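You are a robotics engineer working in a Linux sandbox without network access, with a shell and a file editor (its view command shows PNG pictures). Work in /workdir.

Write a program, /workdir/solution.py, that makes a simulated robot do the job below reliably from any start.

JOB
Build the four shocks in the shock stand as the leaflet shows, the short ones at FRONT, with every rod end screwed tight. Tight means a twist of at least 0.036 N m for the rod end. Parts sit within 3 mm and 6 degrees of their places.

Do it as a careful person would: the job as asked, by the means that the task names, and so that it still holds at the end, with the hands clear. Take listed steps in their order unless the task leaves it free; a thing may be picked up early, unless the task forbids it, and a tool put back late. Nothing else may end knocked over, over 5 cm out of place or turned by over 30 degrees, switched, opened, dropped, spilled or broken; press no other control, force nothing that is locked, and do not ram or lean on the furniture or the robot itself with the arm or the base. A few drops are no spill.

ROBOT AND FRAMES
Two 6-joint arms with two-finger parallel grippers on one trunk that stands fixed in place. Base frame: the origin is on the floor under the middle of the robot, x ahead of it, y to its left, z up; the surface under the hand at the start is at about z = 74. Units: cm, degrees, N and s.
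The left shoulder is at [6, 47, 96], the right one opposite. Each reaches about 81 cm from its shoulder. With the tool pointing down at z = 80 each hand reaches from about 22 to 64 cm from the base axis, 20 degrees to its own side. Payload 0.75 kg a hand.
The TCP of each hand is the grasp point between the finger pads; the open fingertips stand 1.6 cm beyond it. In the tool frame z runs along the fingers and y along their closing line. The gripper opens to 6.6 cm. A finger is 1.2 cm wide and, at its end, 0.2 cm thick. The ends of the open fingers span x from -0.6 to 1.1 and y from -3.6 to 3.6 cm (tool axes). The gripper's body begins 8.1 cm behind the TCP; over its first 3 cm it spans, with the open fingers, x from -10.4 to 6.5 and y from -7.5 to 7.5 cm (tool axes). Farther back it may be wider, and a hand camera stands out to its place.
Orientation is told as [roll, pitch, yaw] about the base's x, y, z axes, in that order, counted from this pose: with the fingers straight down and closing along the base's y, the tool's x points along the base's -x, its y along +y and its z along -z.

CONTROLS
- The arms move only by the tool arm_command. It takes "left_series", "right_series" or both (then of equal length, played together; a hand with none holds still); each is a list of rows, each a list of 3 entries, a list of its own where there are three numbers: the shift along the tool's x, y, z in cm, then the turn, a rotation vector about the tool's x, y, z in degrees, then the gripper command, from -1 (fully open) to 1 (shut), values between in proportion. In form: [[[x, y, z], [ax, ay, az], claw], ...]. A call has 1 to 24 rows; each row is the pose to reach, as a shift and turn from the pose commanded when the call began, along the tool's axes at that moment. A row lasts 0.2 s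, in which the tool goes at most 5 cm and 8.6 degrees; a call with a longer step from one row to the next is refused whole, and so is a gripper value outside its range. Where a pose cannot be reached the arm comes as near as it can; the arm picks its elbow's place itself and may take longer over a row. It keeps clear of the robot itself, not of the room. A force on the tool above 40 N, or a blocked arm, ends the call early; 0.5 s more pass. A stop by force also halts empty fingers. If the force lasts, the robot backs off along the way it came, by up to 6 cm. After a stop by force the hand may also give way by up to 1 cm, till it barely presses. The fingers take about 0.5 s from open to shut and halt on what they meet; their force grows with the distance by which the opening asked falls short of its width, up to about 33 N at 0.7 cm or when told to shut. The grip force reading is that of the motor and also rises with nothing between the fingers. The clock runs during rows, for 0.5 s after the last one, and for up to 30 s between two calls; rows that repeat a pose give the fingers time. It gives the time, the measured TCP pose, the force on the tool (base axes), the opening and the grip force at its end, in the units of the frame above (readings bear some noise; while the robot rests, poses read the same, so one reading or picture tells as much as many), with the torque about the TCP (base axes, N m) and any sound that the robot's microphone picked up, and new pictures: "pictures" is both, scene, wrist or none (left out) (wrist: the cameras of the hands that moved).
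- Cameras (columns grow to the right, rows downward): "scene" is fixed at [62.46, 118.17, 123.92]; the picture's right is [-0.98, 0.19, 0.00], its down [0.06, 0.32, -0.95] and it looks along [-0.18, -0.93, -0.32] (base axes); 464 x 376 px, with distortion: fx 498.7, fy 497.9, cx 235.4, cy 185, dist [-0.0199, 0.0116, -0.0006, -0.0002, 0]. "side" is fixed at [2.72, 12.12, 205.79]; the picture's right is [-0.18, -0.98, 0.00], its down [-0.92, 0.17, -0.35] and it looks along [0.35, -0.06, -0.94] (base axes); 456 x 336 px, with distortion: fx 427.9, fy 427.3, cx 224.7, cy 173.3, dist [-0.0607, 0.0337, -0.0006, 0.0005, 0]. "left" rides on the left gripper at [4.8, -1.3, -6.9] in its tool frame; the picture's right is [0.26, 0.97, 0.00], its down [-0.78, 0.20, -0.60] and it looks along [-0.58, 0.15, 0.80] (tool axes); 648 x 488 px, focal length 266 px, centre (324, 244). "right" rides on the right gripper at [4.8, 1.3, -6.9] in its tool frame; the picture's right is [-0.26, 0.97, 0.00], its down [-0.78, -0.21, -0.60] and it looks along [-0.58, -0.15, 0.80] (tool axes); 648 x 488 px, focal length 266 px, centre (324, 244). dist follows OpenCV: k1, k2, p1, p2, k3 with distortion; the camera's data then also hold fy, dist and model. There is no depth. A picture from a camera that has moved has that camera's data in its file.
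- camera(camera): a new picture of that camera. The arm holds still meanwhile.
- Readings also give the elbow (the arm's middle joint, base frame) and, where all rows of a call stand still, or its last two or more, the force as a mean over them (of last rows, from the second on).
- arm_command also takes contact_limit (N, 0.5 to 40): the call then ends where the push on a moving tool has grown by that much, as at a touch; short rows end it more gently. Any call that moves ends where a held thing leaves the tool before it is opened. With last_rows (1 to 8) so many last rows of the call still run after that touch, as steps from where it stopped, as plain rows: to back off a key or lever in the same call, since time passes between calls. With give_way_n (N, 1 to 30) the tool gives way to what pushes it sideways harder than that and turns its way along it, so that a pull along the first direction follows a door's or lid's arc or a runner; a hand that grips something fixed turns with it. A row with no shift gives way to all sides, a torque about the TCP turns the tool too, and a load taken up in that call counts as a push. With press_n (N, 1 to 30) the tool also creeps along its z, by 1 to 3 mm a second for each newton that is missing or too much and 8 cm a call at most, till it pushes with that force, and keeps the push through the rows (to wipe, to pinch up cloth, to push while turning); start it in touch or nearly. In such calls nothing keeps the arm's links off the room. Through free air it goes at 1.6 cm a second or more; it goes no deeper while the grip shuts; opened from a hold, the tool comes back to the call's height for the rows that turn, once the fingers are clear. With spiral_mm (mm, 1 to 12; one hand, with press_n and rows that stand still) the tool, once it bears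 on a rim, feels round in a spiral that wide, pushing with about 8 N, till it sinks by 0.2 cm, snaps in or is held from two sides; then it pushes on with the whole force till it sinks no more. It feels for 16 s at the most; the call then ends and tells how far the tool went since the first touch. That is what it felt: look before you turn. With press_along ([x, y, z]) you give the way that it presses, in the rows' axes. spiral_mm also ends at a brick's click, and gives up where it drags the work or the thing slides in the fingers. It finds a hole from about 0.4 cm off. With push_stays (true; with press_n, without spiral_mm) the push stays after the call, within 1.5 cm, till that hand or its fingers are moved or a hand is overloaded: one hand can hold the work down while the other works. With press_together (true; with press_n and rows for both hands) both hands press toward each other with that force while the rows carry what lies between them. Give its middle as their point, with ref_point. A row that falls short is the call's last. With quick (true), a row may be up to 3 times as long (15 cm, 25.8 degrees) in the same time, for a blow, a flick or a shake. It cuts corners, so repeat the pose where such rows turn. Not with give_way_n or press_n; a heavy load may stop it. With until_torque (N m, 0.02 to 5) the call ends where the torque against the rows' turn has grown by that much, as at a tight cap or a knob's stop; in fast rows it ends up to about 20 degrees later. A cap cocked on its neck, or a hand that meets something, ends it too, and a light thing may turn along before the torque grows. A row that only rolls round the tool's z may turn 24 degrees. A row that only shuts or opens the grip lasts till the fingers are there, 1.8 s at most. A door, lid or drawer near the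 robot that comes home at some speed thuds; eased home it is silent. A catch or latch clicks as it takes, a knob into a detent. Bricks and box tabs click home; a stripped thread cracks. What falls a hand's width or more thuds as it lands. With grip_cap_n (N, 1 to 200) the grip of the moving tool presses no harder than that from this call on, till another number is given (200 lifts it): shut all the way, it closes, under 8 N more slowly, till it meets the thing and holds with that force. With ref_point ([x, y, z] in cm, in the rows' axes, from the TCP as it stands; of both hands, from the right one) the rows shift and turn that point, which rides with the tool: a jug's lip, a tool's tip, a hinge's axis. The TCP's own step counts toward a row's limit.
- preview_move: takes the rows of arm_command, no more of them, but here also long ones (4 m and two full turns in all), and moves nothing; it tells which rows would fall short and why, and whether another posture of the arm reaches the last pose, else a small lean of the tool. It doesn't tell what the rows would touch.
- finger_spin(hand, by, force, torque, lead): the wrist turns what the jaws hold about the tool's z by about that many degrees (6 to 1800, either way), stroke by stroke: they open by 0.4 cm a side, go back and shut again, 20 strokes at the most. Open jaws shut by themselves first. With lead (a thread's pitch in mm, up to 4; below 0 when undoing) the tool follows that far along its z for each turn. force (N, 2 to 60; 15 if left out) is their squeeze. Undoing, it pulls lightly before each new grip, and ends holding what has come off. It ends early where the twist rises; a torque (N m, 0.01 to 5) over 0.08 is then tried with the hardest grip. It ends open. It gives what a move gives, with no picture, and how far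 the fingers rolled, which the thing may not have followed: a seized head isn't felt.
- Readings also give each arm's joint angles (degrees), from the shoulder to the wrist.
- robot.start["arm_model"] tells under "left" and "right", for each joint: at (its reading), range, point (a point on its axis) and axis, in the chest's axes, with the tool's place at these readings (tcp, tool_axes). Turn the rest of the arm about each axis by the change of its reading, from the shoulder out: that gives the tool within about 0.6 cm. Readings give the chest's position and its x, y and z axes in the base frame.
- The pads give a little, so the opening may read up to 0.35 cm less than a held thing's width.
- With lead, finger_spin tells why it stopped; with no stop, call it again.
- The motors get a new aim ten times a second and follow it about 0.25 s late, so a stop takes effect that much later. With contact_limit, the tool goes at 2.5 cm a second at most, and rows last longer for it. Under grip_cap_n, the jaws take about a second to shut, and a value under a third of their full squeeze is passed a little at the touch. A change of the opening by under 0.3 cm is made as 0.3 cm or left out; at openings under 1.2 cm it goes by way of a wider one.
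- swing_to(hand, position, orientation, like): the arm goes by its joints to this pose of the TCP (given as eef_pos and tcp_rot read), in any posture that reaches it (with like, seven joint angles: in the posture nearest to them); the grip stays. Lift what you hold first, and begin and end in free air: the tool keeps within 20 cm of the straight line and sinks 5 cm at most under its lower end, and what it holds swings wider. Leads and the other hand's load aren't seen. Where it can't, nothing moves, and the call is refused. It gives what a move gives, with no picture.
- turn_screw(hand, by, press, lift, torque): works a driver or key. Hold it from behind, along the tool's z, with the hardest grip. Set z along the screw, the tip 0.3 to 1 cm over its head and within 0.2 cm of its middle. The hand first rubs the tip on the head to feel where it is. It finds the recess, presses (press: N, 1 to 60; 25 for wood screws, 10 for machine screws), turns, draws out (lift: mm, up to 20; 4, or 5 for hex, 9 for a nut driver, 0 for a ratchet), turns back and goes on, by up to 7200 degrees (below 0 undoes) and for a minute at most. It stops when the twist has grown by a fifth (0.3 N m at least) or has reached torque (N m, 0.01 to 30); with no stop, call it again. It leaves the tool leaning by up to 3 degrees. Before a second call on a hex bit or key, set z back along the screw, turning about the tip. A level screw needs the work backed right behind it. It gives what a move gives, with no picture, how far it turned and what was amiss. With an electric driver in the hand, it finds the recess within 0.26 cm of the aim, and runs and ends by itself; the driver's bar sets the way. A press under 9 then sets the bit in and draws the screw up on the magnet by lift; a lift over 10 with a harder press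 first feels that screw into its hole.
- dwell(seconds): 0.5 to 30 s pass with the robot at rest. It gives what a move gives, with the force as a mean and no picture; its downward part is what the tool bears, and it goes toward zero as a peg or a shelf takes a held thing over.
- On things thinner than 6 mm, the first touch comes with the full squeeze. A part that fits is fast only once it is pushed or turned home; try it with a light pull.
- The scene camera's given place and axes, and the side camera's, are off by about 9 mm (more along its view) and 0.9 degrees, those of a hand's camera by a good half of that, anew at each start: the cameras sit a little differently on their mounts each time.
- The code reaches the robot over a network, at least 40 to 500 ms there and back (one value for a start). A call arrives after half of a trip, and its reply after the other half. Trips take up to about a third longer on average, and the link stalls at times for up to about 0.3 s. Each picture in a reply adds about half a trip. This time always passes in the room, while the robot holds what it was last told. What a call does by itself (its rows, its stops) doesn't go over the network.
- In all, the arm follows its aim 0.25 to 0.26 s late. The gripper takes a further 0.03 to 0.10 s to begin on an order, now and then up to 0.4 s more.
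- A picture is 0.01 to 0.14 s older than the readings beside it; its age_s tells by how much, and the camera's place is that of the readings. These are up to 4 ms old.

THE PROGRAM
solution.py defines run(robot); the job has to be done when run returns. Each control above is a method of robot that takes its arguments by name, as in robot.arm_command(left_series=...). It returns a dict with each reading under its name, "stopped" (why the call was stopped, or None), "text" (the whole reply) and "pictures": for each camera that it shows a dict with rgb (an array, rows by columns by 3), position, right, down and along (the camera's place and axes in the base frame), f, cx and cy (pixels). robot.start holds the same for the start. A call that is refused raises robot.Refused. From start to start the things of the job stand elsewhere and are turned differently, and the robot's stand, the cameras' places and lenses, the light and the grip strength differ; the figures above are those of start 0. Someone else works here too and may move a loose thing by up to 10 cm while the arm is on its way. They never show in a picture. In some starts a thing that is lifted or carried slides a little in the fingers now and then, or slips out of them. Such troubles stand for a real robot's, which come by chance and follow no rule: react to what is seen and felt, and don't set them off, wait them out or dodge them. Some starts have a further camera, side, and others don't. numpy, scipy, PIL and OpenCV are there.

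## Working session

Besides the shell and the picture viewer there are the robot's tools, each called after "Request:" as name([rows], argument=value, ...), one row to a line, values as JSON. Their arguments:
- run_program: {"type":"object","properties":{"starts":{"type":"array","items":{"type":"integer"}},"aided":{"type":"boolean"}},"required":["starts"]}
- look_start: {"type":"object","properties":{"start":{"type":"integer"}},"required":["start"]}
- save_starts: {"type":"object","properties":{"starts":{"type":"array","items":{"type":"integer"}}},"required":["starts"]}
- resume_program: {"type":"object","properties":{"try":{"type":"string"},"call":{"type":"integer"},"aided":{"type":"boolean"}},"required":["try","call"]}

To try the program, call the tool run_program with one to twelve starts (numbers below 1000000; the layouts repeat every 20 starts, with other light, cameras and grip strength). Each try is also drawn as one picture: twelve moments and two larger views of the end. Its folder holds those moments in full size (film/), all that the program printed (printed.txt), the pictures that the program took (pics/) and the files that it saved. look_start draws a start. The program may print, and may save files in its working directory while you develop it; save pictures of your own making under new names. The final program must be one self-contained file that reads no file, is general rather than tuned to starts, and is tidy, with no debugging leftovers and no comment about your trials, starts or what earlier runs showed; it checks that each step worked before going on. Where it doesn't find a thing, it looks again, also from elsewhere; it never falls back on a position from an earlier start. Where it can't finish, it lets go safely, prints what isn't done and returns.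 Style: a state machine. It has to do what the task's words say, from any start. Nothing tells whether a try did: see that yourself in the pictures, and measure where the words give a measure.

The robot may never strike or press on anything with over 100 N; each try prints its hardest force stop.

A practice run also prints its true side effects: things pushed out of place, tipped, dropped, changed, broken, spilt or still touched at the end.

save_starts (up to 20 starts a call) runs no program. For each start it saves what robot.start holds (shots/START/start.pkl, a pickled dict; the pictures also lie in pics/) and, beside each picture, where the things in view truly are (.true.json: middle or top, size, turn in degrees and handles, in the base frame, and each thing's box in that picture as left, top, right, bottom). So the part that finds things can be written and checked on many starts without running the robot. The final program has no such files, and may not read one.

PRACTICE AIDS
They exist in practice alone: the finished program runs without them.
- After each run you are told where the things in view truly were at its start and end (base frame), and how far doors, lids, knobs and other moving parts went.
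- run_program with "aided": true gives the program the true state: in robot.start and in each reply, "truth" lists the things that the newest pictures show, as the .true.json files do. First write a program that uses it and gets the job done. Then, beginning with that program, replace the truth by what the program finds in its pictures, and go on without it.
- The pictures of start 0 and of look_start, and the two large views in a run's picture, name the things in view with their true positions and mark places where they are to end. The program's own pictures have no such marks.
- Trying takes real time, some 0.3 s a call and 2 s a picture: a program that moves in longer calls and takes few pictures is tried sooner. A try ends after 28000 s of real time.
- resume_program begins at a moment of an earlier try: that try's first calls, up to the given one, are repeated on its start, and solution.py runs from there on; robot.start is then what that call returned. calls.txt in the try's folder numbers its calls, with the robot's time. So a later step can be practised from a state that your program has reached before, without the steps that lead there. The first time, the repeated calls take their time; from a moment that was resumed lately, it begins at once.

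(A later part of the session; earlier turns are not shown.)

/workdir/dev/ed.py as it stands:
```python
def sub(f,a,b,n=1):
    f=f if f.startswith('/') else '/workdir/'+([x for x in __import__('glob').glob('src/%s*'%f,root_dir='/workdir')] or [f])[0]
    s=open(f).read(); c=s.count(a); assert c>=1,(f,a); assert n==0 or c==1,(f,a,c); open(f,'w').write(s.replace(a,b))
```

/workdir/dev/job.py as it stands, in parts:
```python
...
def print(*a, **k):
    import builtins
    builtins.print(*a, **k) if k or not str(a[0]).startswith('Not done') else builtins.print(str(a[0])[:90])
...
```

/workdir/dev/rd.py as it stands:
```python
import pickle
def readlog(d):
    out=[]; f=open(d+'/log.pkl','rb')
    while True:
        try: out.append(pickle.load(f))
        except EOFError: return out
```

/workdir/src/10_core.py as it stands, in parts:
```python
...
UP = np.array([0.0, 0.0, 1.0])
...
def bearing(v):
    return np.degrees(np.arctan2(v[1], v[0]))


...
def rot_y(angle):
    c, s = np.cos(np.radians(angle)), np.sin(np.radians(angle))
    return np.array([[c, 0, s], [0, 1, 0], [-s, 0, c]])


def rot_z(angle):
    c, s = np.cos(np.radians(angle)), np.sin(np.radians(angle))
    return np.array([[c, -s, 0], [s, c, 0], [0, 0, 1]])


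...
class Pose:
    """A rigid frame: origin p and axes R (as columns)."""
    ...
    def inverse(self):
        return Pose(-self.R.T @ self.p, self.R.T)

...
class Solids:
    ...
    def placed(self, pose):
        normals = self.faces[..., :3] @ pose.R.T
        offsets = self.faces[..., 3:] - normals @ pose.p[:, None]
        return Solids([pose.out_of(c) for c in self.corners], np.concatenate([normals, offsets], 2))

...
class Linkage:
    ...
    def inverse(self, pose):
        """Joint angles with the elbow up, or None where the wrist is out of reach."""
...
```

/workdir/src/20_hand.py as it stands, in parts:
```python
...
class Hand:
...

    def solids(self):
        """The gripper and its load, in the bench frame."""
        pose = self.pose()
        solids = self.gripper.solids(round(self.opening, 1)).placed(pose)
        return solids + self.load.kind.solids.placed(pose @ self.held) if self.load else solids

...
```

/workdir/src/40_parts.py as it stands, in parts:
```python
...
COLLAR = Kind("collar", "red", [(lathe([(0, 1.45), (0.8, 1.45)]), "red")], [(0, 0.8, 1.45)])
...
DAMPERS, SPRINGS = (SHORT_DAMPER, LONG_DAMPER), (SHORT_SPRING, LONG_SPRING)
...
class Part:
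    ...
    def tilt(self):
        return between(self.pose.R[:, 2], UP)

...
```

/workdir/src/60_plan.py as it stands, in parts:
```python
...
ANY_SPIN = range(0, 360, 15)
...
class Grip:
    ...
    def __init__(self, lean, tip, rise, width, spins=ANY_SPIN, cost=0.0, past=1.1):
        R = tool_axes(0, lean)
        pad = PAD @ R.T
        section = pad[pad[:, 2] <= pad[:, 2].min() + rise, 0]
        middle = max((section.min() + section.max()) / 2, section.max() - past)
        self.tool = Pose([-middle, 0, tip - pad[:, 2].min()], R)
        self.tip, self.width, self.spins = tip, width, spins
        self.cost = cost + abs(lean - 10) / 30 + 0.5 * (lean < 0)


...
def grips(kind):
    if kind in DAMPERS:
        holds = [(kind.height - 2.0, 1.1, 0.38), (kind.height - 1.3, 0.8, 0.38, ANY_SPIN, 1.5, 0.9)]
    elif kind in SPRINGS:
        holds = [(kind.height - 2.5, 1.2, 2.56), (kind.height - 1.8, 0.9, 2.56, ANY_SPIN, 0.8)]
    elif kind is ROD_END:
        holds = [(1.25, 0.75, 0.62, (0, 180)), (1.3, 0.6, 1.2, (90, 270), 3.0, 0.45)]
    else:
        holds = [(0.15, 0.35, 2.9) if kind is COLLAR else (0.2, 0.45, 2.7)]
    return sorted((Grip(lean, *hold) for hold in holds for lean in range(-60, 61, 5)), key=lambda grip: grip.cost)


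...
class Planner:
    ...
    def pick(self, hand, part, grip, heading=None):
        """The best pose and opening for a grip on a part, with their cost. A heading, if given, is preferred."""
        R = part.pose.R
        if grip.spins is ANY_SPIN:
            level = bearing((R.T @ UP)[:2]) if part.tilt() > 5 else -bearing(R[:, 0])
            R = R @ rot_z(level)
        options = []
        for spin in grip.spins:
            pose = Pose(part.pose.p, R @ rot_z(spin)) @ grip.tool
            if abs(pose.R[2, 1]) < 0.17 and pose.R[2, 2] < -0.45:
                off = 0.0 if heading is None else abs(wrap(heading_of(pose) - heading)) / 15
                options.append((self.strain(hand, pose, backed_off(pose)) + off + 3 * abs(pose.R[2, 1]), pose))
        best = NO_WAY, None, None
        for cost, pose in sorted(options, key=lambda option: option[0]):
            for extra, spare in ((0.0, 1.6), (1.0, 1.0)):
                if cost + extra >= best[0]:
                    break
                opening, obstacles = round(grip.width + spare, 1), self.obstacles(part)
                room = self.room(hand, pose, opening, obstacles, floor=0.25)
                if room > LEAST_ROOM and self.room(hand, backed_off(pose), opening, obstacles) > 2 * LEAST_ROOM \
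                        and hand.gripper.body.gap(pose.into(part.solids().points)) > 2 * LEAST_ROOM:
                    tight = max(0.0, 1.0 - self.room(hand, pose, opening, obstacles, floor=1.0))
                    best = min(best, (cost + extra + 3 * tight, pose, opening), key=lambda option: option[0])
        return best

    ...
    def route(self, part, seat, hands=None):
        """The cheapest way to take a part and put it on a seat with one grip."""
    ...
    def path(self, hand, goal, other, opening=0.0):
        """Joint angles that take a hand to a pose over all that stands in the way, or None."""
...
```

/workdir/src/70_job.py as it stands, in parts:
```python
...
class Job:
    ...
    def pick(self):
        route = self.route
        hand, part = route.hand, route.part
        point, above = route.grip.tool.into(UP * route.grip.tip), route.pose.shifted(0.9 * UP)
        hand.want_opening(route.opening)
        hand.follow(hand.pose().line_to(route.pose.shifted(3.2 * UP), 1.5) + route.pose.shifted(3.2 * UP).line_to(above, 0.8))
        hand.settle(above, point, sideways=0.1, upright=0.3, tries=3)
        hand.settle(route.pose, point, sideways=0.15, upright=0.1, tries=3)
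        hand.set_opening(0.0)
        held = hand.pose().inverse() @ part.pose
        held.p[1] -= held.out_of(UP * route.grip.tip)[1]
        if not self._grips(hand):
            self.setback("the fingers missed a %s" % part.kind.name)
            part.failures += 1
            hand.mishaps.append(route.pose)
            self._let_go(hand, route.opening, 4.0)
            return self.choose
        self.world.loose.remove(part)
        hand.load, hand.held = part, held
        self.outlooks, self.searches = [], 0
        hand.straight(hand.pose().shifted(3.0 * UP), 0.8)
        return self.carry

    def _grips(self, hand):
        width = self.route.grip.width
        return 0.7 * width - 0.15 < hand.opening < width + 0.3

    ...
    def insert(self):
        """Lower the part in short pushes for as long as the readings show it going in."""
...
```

```bash
cd /workdir; python3 - <<'E'
import sys; sys.path.insert(0,'/workdir/dev')
from rd import readlog
L=readlog('/workdir/runs/012_start0')
for n,name,kw,rep in L:
    if n==236: print(rep['text'][-700:]); print(kw)
    if n>236 and isinstance(rep,dict) and rep.get('truth'):
        print(n,[(t['name'],t['centre'],t['yaw'],t['tilt']) for t in rep['truth'] if 'long damper' in t['name']])
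print([ (n,rep.get('sound')) for n,name,kw,rep in L if isinstance(rep,dict) and rep.get('sound')])
print(rep.keys())
E
grep -h "load " runs/013*/log.txt runs/01[456]*/log.txt| grep -o "slid \[[^]]*\]" | tr -d '[]' | awk '{d=sqrt($2*$2+$3*$3+$4*$4); if(d>0.3) print}' | wc -l;  grep -h "load " runs/013*/log.txt runs/01[456]*/log.txt | wc -l
```

```text
0.08, 0.09]
left_opening: 0.0
left_finger_force: 25.6
left_joint angles: [32.7, 28.7, 0.0, 90.2, 38.1, 28.5, -54.9]
left_elbow: [22.5, 36.42, 119.49]
right_eef_pos: [54.37, -1.21, 86.5]
right_tcp_rot: [5.6, -58.5, 94.2]
right_contact_force: [-11.9, -7.3, 1.4]
right_torque: [0.01, -0.1, -0.06]
right_opening: 6.6
right_finger_force: 0.0
right_joint angles: [29.4, 65.7, 0.0, 36.0, 60.6, 68.3, -87.2]
right_elbow: [32.0, -32.39, 102.9]
left joints allow a turn about the tool's z of: [120.0, -230.0]
chest position: [0.01, 0.02, 96.0]
chest axes: [[1.0, 0.0, 0.0], [0.0, 1.0, 0.0], [0.0, 0.0, 1.0]]
stopped in row 6 (left hand): the held thing left the tool; the commanded pose is now the measured one
{'left_series': [[[-1.3784137269936565, 0.1095531856966474, -1.0892846709243358], [-0.21471085063163792, -1.0146699504758534, 0.31093599089228596], 1.0], [[-1.8764600536786986, 0.11063135565001403, -1.6689991717107873], [-0.20942590869051997, -1.0463825519691627, 0.3033495869383716], 1.0], [[-2.373803889862174, 0.11135889419995237, -2.2488102809517088], [-0.20354445894793374, -1.076806724726717, 0.2959751338898295], 1.0], [[-2.8704413580650083, 0.11176680492150126, -2.8287063333380402], [-0.19715643781239003, -1.1059589909278948, 0.2888197747289163], 1.0], [[-2.8704413580650083, 0.11176680492150126, -2.8287063333380402], [-0.19715643781238934, -1.105958990927894, 0.28881977472891873], 1.0], [[-2.0663791680547234, -0.021707600006770633,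 -2.194504265029103], [0.13798895468612998, -0.2072272766565887, 0.1825863424944516], 1.0]]}
237 [('long damper', [45.0, -4.2, 82.0], -93.0, 0), ('long damper', [51.5, 10.7, 81.2], 19.0, 0)]
238 [('long damper', [45.0, -4.2, 82.0], -93.0, 0), ('long damper', [51.5, 10.7, 81.2], 19.0, 0)]
239 [('long damper', [45.0, -4.2, 82.0], -93.0, 0), ('long damper', [51.5, 10.7, 81.2], 19.0, 0)]
240 [('long damper', [45.0, -4.2, 82.0], -93.0, 0), ('long damper', [51.5, 10.7, 81.2], 19.0, 0)]
241 [('long damper', [45.0, -4.2, 82.0], -93.0, 0), ('long damper', [51.5, 10.7, 81.2], 19.0, 0)]
242 [('long damper', [45.0, -4.2, 82.0], -93.0, 0), ('long damper', [51.5, 10.7, 81.2], 19.0, 0)]
243 [('long damper', [45.0, -4.2, 82.0], -93.0, 0), ('long damper', [51.5, 10.7, 81.2], 19.0, 0)]
244 [('long damper', [45.0, -4.2, 82.0], -93.0, 0), ('long damper', [51.5, 10.7, 81.2], 19.0, 0)]
245 [('long damper', [45.0, -4.2, 82.0], -93.0, 0), ('long damper', [51.5, 10.7, 81.2], 19.0, 0)]
246 [('long damper', [45.0, -4.2, 82.0], -93.0, 0), ('long damper', [51.5, 10.7, 81.2], 19.0, 0)]
247 [('long damper', [45.0, -4.2, 82.0], -93.0, 0), ('long damper', [51.5, 10.7, 81.2], 19.0, 0)]
248 [('long damper', [45.0, -4.2, 82.0], -93.0, 0), ('long damper', [51.5, 10.7, 81.2], 19.0, 0)]
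249 [('long damper', [45.0, -4.2, 82.0], -93.0, 0), ('long damper', [51.5, 10.7, 81.2], 19.0, 0)]
250 [('long damper', [45.0, -4.2, 82.0], -93.0, 0), ('long damper', [51.5, 10.7, 81.2], 19.0, 0)]
251 [('long damper', [45.0, -4.2, 82.0], -93.0, 0), ('long damper', [51.5, 10.7, 81.2], 19.0, 0)]
252 [('long damper', [45.0, -4.2, 82.0], -93.0, 0), ('long damper', [51.5, 10.7, 81.2], 19.0, 0)]
253 [('long damper', [45.0, -4.2, 82.0], -93.0, 0), ('long damper', [51.5, 10.7, 81.2], 19.0, 0)]
254 [('long damper', [45.0, -4.2, 82.0], -93.0, 0), ('long damper', [51.5, 10.7, 81.2], 19.0, 0)]
255 [('long damper', [45.0, -4.2, 82.0], -93.0, 0), ('long damper', [51.5, 10.7, 81.2], 19.0, 0)]
256 [('long damper', [45.0, -4.2, 82.0], -93.0, 0), ('long damper', [51.5, 10.7, 81.2], 19.0, 0)]
257 [('long damper', [45.0, -4.2, 82.0], -93.0, 0), ('long damper', [51.5, 10.7, 81.2], 19.0, 0)]
258 [('long damper', [45.0, -4.2, 82.0], -93.0, 0), ('long damper', [51.5, 10.7, 81.2], 19.0, 0)]
259 [('long damper', [45.0, -4.2, 82.0], -93.0, 0), ('long damper', [51.5, 10.7, 81.2], 19.0, 0)]
260 [('long damper', [45.0, -4.2, 82.0], -93.0, 0), ('long damper', [51.5, 10.7, 81.2], 19.0, 0)]
261 [('long damper', [45.0, -4.2, 82.0], -93.0, 0), ('long damper', [51.5, 10.7, 81.2], 19.0, 0)]
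262 [('long damper', [45.0, -4.2, 82.0], -93.0, 0), ('long damper', [51.5, 10.7, 81.2], 19.0, 0)]
263 [('long damper', [45.0, -4.2, 82.0], -93.0, 0), ('long damper', [51.5, 10.7, 81.2], 19.0, 0)]
264 [('long damper', [45.0, -4.2, 82.0], -93.0, 0), ('long damper', [51.5, 10.7, 81.2], 19.0, 0)]
265 [('long damper', [45.0, -4.2, 82.0], -93.0, 0), ('long damper', [51.5, 10.7, 81.2], 19.0, 0)]
266 [('long damper', [45.0, -4.2, 82.0], -93.0, 0), ('long damper', [51.5, 10.7, 81.2], 19.0, 0)]
267 [('long damper', [45.0, -4.2, 82.0], -93.0, 0), ('long damper', [51.5, 10.7, 81.2], 19.0, 0)]
268 [('long damper', [45.0, -4.2, 82.0], -93.0, 0), ('long damper', [51.5, 10.7, 81.2], 19.0, 0)]
269 [('long damper', [45.0, -4.2, 82.0], -93.0, 0), ('long damper', [51.5, 10.7, 81.2], 19.0, 0)]
270 [('long damper', [45.0, -4.2, 82.0], -93.0, 0), ('long damper', [51.5, 10.7, 81.2], 19.0, 0)]
271 [('long damper', [45.0, -4.2, 82.0], -93.0, 0), ('long damper', [51.5, 10.7, 81.2], 19.0, 0)]
272 [('long damper', [45.0, -4.2, 82.0], -93.0, 0), ('long damper', [51.5, 10.7, 81.2], 19.0, 0)]
273 [('long damper', [45.0, -4.2, 82.0], -93.0, 0), ('long damper', [51.5, 10.7, 81.2], 19.0, 0)]
274 [('long damper', [45.0, -4.2, 82.0], -93.0, 0), ('long damper', [51.5, 10.7, 81.2], 19.0, 0)]
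275 [('long damper', [45.0, -4.2, 82.0], -93.0, 0), ('long damper', [51.5, 10.7, 81.2], 19.0, 0)]
276 [('long damper', [45.0, -4.2, 82.0], -93.0, 0), ('long damper', [51.5, 10.7, 81.2], 19.0, 0)]
277 [('long damper', [45.0, -4.2, 82.0], -93.0, 0), ('long damper', [51.5, 10.7, 81.2], 19.0, 0)]
278 [('long damper', [45.0, -4.2, 82.0], -93.0, 0), ('long damper', [51.5, 10.7, 81.2], 19.0, 0)]
279 [('long damper', [45.0, -4.2, 82.0], -93.0, 0), ('long damper', [51.5, 10.7, 81.2], 19.0, 0)]
280 [('long damper', [45.0, -4.2, 82.0], -93.0, 0), ('long damper', [51.5, 10.7, 81.2], 19.0, 0)]
281 [('long damper', [45.0, -4.2, 82.0], -93.0, 0), ('long damper', [51.5, 10.7, 81.2], 19.0, 0)]
282 [('long damper', [45.0, -4.2, 82.0], -93.0, 0), ('long damper', [51.5, 10.7, 81.2], 19.0, 0)]
283 [('long damper', [45.0, -4.2, 82.0], -93.0, 0), ('long damper', [51.5, 10.7, 81.2], 19.0, 0)]
284 [('long damper', [45.0, -4.2, 82.0], -93.0, 0), ('long damper', [51.5, 10.7, 81.2], 19.0, 0)]
285 [('long damper', [45.0, -4.2, 82.0], -93.0, 0), ('long damper', [51.5, 10.7, 81.2], 19.0, 0)]
286 [('long damper', [45.0, -4.2, 82.0], -93.0, 0), ('long damper', [51.5, 10.7, 81.2], 19.0, 0)]
287 [('long damper', [45.0, -4.2, 82.0], -93.0, 0), ('long damper', [51.5, 10.7, 81.2], 19.0, 0)]
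288 [('long damper', [45.0, -4.2, 82.0], -93.0, 0), ('long damper', [51.5, 10.7, 81.2], 19.0, 0)]
289 [('long damper', [45.0, -4.2, 82.0], -93.0, 0), ('long damper', [51.5, 10.7, 81.2], 19.0, 0)]
290 [('long damper', [45.0, -4.2, 82.0], -93.0, 0), ('long damper', [51.5, 10.7, 81.2], 19.0, 0)]
291 [('long damper', [45.0, -4.2, 82.0], -93.0, 0), ('long damper', [51.5, 10.7, 81.2], 19.0, 0)]
292 [('long damper', [45.0, -4.2, 82.0], -93.0, 0), ('long damper', [51.5, 10.7, 81.2], 19.0, 0)]
293 [('long damper', [45.0, -4.2, 82.0], -93.0, 0), ('long damper', [51.5, 10.7, 81.2], 19.0, 0)]
294 [('long damper', [45.0, -4.2, 82.0], -93.0, 0), ('long damper', [51.5, 10.7, 81.2], 19.0, 0)]
295 [('long damper', [45.0, -4.2, 82.0], -93.0, 0), ('long damper', [51.5, 10.7, 81.2], 19.0, 0)]
296 [('long damper', [45.0, -4.2, 82.0], -93.0, 0), ('long damper', [51.5, 10.7, 81.2], 19.0, 0)]
297 [('long damper', [45.0, -4.2, 82.0], -93.0, 0), ('long damper', [51.5, 10.7, 81.2], 19.0, 0)]
298 [('long damper', [45.0, -4.2, 82.0], -93.0, 0), ('long damper', [51.5, 10.7, 81.2], 19.0, 0)]
299 [('long damper', [45.0, -4.2, 82.0], -93.0, 0), ('long damper', [51.5, 10.7, 81.2], 19.0, 0)]
300 [('long damper', [45.0, -4.2, 82.0], -93.0, 0), ('long damper', [51.5, 10.7, 81.2], 19.0, 0)]
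301 [('long damper', [45.0, -4.2, 82.0], -93.0, 0), ('long damper', [51.5, 10.7, 81.2], 19.0, 0)]
302 [('long damper', [45.0, -4.2, 82.0], -93.0, 0), ('long damper', [51.5, 10.7, 81.2], 19.0, 0)]
303 [('long damper', [45.0, -4.2, 82.0], -93.0, 0), ('long damper', [51.5, 10.7, 81.2], 19.0, 0)]
304 [('long damper', [45.0, -4.2, 82.0], -93.0, 0), ('long damper', [51.5, 10.7, 81.2], 19.0, 0)]
305 [('long damper', [45.0, -4.2, 82.0], -93.0, 0), ('long damper', [51.5, 10.7, 81.2], 19.0, 0)]
306 [('long damper', [45.0, -4.2, 82.0], -93.0, 0), ('long damper', [51.5, 10.7, 81.2], 19.0, 0)]
307 [('long damper', [45.0, -4.2, 82.0], -93.0, 0), ('long damper', [51.5, 10.7, 81.2], 19.0, 0)]
308 [('long damper', [45.0, -4.2, 82.0], -93.0, 0), ('long damper', [51.5, 10.7, 81.2], 19.0, 0)]
309 [('long damper', [45.0, -4.2, 82.0], -93.0, 0), ('long damper', [51.5, 10.7, 81.2], 19.0, 0)]
310 [('long damper', [45.0, -4.2, 82.0], -93.0, 0), ('long damper', [51.5, 10.7, 81.2], 19.0, 0)]
311 [('long damper', [45.0, -4.2, 82.0], -93.0, 0), ('long damper', [51.5, 10.7, 81.2], 19.0, 0)]
312 [('long damper', [45.0, -4.2, 82.0], -93.0, 0), ('long damper', [51.5, 10.7, 81.2], 19.0, 0)]
313 [('long damper', [45.0, -4.2, 82.0], -93.0, 0), ('long damper', [51.5, 10.7, 81.2], 19.0, 0)]
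314 [('long damper', [45.0, -4.2, 82.0], -93.0, 0), ('long damper', [51.5, 10.7, 81.2], 19.0, 0)]
315 [('long damper', [45.0, -4.2, 82.0], -93.0, 0), ('long damper', [51.5, 10.7, 81.2], 19.0, 0)]
316 [('long damper', [45.0, -4.2, 82.0], -93.0, 0), ('long damper', [51.5, 10.7, 81.2], 19.0, 0)]
317 [('long damper', [45.0, -4.2, 82.0], -93.0, 0), ('long damper', [51.5, 10.7, 81.2], 19.0, 0)]
318 [('long damper', [45.0, -4.2, 82.0], -93.0, 0), ('long damper', [51.5, 10.7, 81.2], 19.0, 0)]
319 [('long damper', [45.0, -4.2, 82.0], -93.0, 0), ('long damper', [51.5, 10.7, 81.2], 19.0, 0)]
320 [('long damper', [45.0, -4.2, 82.0], -93.0, 0), ('long damper', [51.5, 10.7, 81.2], 19.0, 0)]
321 [('long damper', [45.0, -4.2, 82.0], -93.0, 0), ('long damper', [51.5, 10.7, 81.2], 19.0, 0)]
322 [('long damper', [45.0, -4.2, 82.0], -93.0, 0), ('long damper', [51.5, 10.7, 81.2], 19.0, 0)]
323 [('long damper', [45.0, -4.2, 82.0], -93.0, 0), ('long damper', [51.5, 10.7, 81.2], 19.0, 0)]
324 [('long damper', [45.0, -4.2, 82.0], -93.0, 0), ('long damper', [51.5, 10.7, 81.2], 19.0, 0)]
325 [('long damper', [45.0, -4.2, 82.0], -93.0, 0), ('long damper', [51.5, 10.7, 81.2], 19.0, 0)]
326 [('long damper', [45.0, -4.2, 82.0], -93.0, 0), ('long damper', [51.5, 10.7, 81.2], 19.0, 0)]
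327 [('long damper', [45.0, -4.2, 82.0], -93.0, 0), ('long damper', [51.5, 10.7, 81.2], 19.0, 0)]
328 [('long damper', [45.0, -4.2, 82.0], -93.0, 0), ('long damper', [51.5, 10.7, 81.2], 19.0, 0)]
329 [('long damper', [45.0, -4.2, 82.0], -93.0, 0), ('long damper', [51.5, 10.7, 81.2], 19.0, 0)]
330 [('long damper', [45.0, -4.2, 82.0], -93.0, 0), ('long damper', [51.5, 10.7, 81.2], 19.0, 0)]
331 [('long damper', [45.0, -4.2, 82.0], -93.0, 0), ('long damper', [51.5, 10.7, 81.2], 19.0, 0)]
332 [('long damper', [45.0, -4.2, 82.0], -93.0, 0), ('long damper', [51.5, 10.7, 81.2], 19.0, 0)]
333 [('long damper', [45.0, -4.2, 82.0], -93.0, 0), ('long damper', [51.5, 10.7, 81.2], 19.0, 0)]
334 [('long damper', [45.0, -4.2, 82.0], -93.0, 0), ('long damper', [51.5, 10.7, 81.2], 19.0, 0)]
335 [('long damper', [45.0, -4.2, 82.0], -93.0, 0), ('long damper', [51.5, 10.7, 81.2], 19.0, 0)]
336 [('long damper', [45.0, -4.2, 82.0], -93.0, 0), ('long damper', [51.5, 10.7, 81.2], 19.0, 0)]
337 [('long damper', [45.0, -4.2, 82.0], -93.0, 0), ('long damper', [51.5, 10.7, 81.2], 19.0, 0)]
338 [('long damper', [45.0, -4.2, 82.0], -93.0, 0), ('long damper', [51.5, 10.7, 81.2], 19.0, 0)]
339 [('long damper', [45.0, -4.2, 82.0], -93.0, 0), ('long damper', [51.5, 10.7, 81.2], 19.0, 0)]
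340 [('long damper', [45.0, -4.2, 82.0], -93.0, 0), ('long damper', [51.5, 10.7, 81.2], 19.0, 0)]
341 [('long damper', [45.0, -4.2, 82.0], -93.0, 0), ('long damper', [51.5, 10.7, 81.2], 19.0, 0)]
342 [('long damper', [45.0, -4.2, 82.0], -93.0, 0), ('long damper', [51.5, 10.7, 81.2], 19.0, 0)]
343 [('long damper', [45.0, -4.2, 82.0], -93.0, 0), ('long damper', [51.5, 10.7, 81.2], 19.0, 0)]
344 [('long damper', [45.0, -4.2, 82.0], -93.0, 0), ('long damper', [51.5, 10.7, 81.2], 19.0, 0)]
345 [('long damper', [45.0, -4.2, 82.0], -93.0, 0), ('long damper', [51.5, 10.7, 81.2], 19.0, 0)]
346 [('long damper', [45.0, -4.2, 82.0], -93.0, 0), ('long damper', [51.5, 10.7, 81.2], 19.0, 0)]
347 [('long damper', [45.0, -4.2, 82.0], -93.0, 0), ('long damper', [51.5, 10.7, 81.2], 19.0, 0)]
348 [('long damper', [45.0, -4.2, 82.0], -93.0, 0), ('long damper', [51.5, 10.7, 81.2], 19.0, 0)]
349 [('long damper', [45.0, -4.2, 82.0], -93.0, 0), ('long damper', [51.5, 10.7, 81.2], 19.0, 0)]
350 [('long damper', [45.0, -4.2, 82.0], -93.0, 0), ('long damper', [51.5, 10.7, 81.2], 19.0, 0)]
351 [('long damper', [45.0, -4.2, 82.0], -93.0, 0), ('long damper', [51.5, 10.7, 81.2], 19.0, 0)]
352 [('long damper', [45.0, -4.2, 82.0], -93.0, 0), ('long damper', [51.5, 10.7, 81.2], 19.0, 0)]
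353 [('long damper', [45.0, -4.2, 82.0], -93.0, 0), ('long damper', [51.5, 10.7, 81.2], 19.0, 0)]
354 [('long damper', [45.0, -4.2, 82.0], -93.0, 0), ('long damper', [51.5, 10.7, 81.2], 19.0, 0)]
355 [('long damper', [45.0, -4.2, 82.0], -93.0, 0), ('long damper', [51.5, 10.7, 81.2], 19.0, 0)]
356 [('long damper', [45.0, -4.2, 82.0], -93.0, 0), ('long damper', [51.5, 10.7, 81.2], 19.0, 0)]
357 [('long damper', [45.0, -4.2, 82.0], -93.0, 0), ('long damper', [51.5, 10.7, 81.2], 19.0, 0)]
358 [('long damper', [45.0, -4.2, 82.0], -93.0, 0), ('long damper', [51.5, 10.7, 81.2], 19.0, 0)]
359 [('long damper', [45.0, -4.2, 82.0], -93.0, 0), ('long damper', [51.5, 10.7, 81.2], 19.0, 0)]
360 [('long damper', [45.0, -4.2, 82.0], -93.0, 0), ('long damper', [51.5, 10.7, 81.2], 19.0, 0)]
361 [('long damper', [45.0, -4.2, 82.0], -93.0, 0), ('long damper', [51.5, 10.7, 81.2], 19.0, 0)]
362 [('long damper', [45.0, -4.2, 82.0], -93.0, 0), ('long damper', [51.5, 10.7, 81.2], 19.0, 0)]
363 [('long damper', [45.0, -4.2, 82.0], -93.0, 0), ('long damper', [51.5, 10.7, 81.2], 19.0, 0)]
364 [('long damper', [45.0, -4.2, 82.0], -93.0, 0), ('long damper', [51.5, 10.7, 81.2], 19.0, 0)]
365 [('long damper', [45.0, -4.2, 82.0], -93.0, 0), ('long damper', [51.5, 10.7, 81.2], 19.0, 0)]
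366 [('long damper', [45.0, -4.2, 82.0], -93.0, 0), ('long damper', [51.5, 10.7, 81.2], 19.0, 0)]
367 [('long damper', [45.0, -4.2, 82.0], -93.0, 0), ('long damper', [51.5, 10.7, 81.2], 19.0, 0)]
368 [('long damper', [45.0, -4.2, 82.0], -93.0, 0), ('long damper', [51.5, 10.7, 81.2], 19.0, 0)]
369 [('long damper', [45.0, -4.2, 82.0], -93.0, 0), ('long damper', [51.5, 10.7, 81.2], 19.0, 0)]
370 [('long damper', [45.0, -4.2, 82.0], -93.0, 0), ('long damper', [51.5, 10.7, 81.2], 19.0, 0)]
371 [('long damper', [45.0, -4.2, 82.0], -93.0, 0), ('long damper', [51.5, 10.7, 81.2], 19.0, 0)]
372 [('long damper', [45.0, -4.2, 82.0], -93.0, 0), ('long damper', [51.5, 10.7, 81.2], 19.0, 0)]
373 [('long damper', [45.0, -4.2, 82.0], -93.0, 0), ('long damper', [51.5, 10.7, 81.2], 19.0, 0)]
374 [('long damper', [45.0, -4.2, 82.0], -93.0, 0), ('long damper', [51.5, 10.7, 81.2], 19.0, 0)]
375 [('long damper', [45.0, -4.2, 82.0], -93.0, 0), ('long damper', [51.5, 10.7, 81.2], 19.0, 0)]
376 [('long damper', [45.0, -4.2, 82.0], -93.0, 0), ('long damper', [51.5, 10.7, 81.2], 19.0, 0)]
377 [('long damper', [45.0, -4.2, 82.0], -93.0, 0), ('long damper', [51.5, 10.7, 81.2], 19.0, 0)]
378 [('long damper', [45.0, -4.2, 82.0], -93.0, 0), ('long damper', [51.5, 10.7, 81.2], 19.0, 0)]
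379 [('long damper', [45.0, -4.2, 82.0], -93.0, 0), ('long damper', [51.5, 10.7, 81.2], 19.0, 0)]
380 [('long damper', [45.0, -4.2, 82.0], -93.0, 0), ('long damper', [51.5, 10.7, 81.2], 19.0, 0)]
381 [('long damper', [45.0, -4.2, 82.0], -93.0, 0), ('long damper', [51.5, 10.7, 81.2], 19.0, 0)]
382 [('long damper', [45.0, -4.2, 82.0], -93.0, 0), ('long damper', [51.5, 10.7, 81.2], 19.0, 0)]
383 [('long damper', [45.0, -4.2, 82.0], -93.0, 0), ('long damper', [51.5, 10.7, 81.2], 19.0, 0)]
384 [('long damper', [45.0, -4.2, 82.0], -93.0, 0), ('long damper', [51.5, 10.7, 81.2], 19.0, 0)]
385 [('long damper', [45.0, -4.2, 82.0], -93.0, 0), ('long damper', [51.5, 10.7, 81.2], 19.0, 0)]
386 [('long damper', [45.0, -4.2, 82.0], -93.0, 0), ('long damper', [51.5, 10.7, 81.2], 19.0, 0)]
[]
dict_keys(['stopped', 'text', 't', 'left_eef_pos', 'left_tcp_rot', 'left_contact_force', 'left_torque', 'left_opening', 'left_finger_force', 'left_joint angles', 'left_elbow', 'right_eef_pos', 'right_tcp_rot', 'right_contact_force', 'right_torque', 'right_opening', 'right_finger_force', 'right_joint angles', 'right_elbow', "right joints allow a turn about the tool's z of", 'chest position', 'chest axes', 'truth', 'pictures'])
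18
107
```

```bash
cd /workdir; cat > /tmp/e.py <<'E'
exec(open('/workdir/dev/ed.py').read())
sub('60','''        holds = [(kind.height - 2.5, 1.2, 2.56), (kind.height - 1.8, 0.9, 2.56, ANY_SPIN, 0.8)]''','''        holds = [(kind.height - 2.5, 1.2, 2.56), (kind.height - 1.8, 0.9, 2.56, ANY_SPIN, 0.8),
                 (kind.height - 4.0, 1.2, 2.56, ANY_SPIN, 1.5)]''')
sub('60','(1.3, 0.6, 1.2, (90, 270), 3.0, 0.45)','(0.45, 0.55, 1.1, ANY_SPIN, 3.0, 0.4)')
sub('60','for lean in range(-60, 61, 5))','for lean in range(-75, 76, 5))')
sub('60','self.cost = cost + abs(lean - 10) / 30 + 0.5 * (lean < 0)','self.cost = cost + abs(lean - 10) / 30 + 0.5 * (lean < 0) + max(0.0, abs(lean) - 60) / 5')
sub('60','''        R = part.pose.R
        if grip.spins is ANY_SPIN:
            level = bearing((R.T @ UP)[:2]) if part.tilt() > 5 else -bearing(R[:, 0])
            R = R @ rot_z(level)
        options = []
        for spin in grip.spins:
            pose = Pose(part.pose.p, R @ rot_z(spin)) @ grip.tool
''','''        options = []
        for frame, spin in product(part.frames(), grip.spins):
            if grip.spins is ANY_SPIN:
                spin += bearing(frame.R[2]) if part.tilt() > 5 else -bearing(frame.R[:, 0])
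            pose = Pose(frame.p, frame.R @ rot_z(spin)) @ grip.tool
''')
sub('40','''    def solids(self):
        return self.kind.solids.placed(self.pose)
''','''    def frames(self):
        """The poses that it may be said to have: either end of a lying spring or collar can become its top."""
        reversible = self.kind in SPRINGS + (COLLAR,) and self.tilt() > 60
        return [self.pose] + [self.pose @ Pose(2 * self.kind.middle, rot_y(180))] * reversible

    def solids(self):
        return self.kind.solids.placed(self.pose)
''')
sub('70','''        held = hand.pose().inverse() @ part.pose
''','''        held = hand.pose().inverse() @ min(part.frames(), key=lambda frame: frame.R[:, 2] @ route.pose.R[:, 2])
''')
sub('70','''        width = self.route.grip.width
        return 0.7 * width - 0.15 < hand.opening < width + 0.3''','''        width = self.route.grip.width
        return (0.7 * width - 0.15 if width > 2 else 0.12) < hand.opening < max(width, 1.1) + 0.3''')
E
python3 /tmp/e.py; (python3 dev/t_plan.py 3 4 > /tmp/p0.txt &  python3 dev/t_plan.py 15 19 6 > /tmp/p1.txt; wait); cat /tmp/p0.txt /tmp/p1.txt | grep -E "layout|NO ROUTE|spring" | cut -c1-190
```

```text
layout 3 [ 45.  -16.8   0. ]
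layout 15 [50.  -1.8  0. ]Traceback (most recent call last):
  File "/workdir/dev/t_plan.py", line 30, in <module>
    t0=time.time(); P=Planner(W,H); r=P.next_route(seats)
                                      ~~~~~~~~~~~~^^^^^^^
  File "<string>", line 1449, in next_route
  File "<string>", line 1429, in _pairs
  File "<string>", line 1390, in route
  File "<string>", line 1330, in pick
  File "<string>", line 832, in frames
TypeError: can't multiply sequence by non-int of type 'numpy.bool'
Traceback (most recent call last):
  File "/workdir/dev/t_plan.py", line 30, in <module>
    t0=time.time(); P=Planner(W,H); r=P.next_route(seats)
                                      ~~~~~~~~~~~~^^^^^^^
  File "<string>", line 1449, in next_route
  File "<string>", line 1429, in _pairs
  File "<string>", line 1390, in route
  File "<string>", line 1330, in pick
  File "<string>", line 832, in frames
TypeError: can't multiply sequence by non-int of type 'numpy.bool'
```

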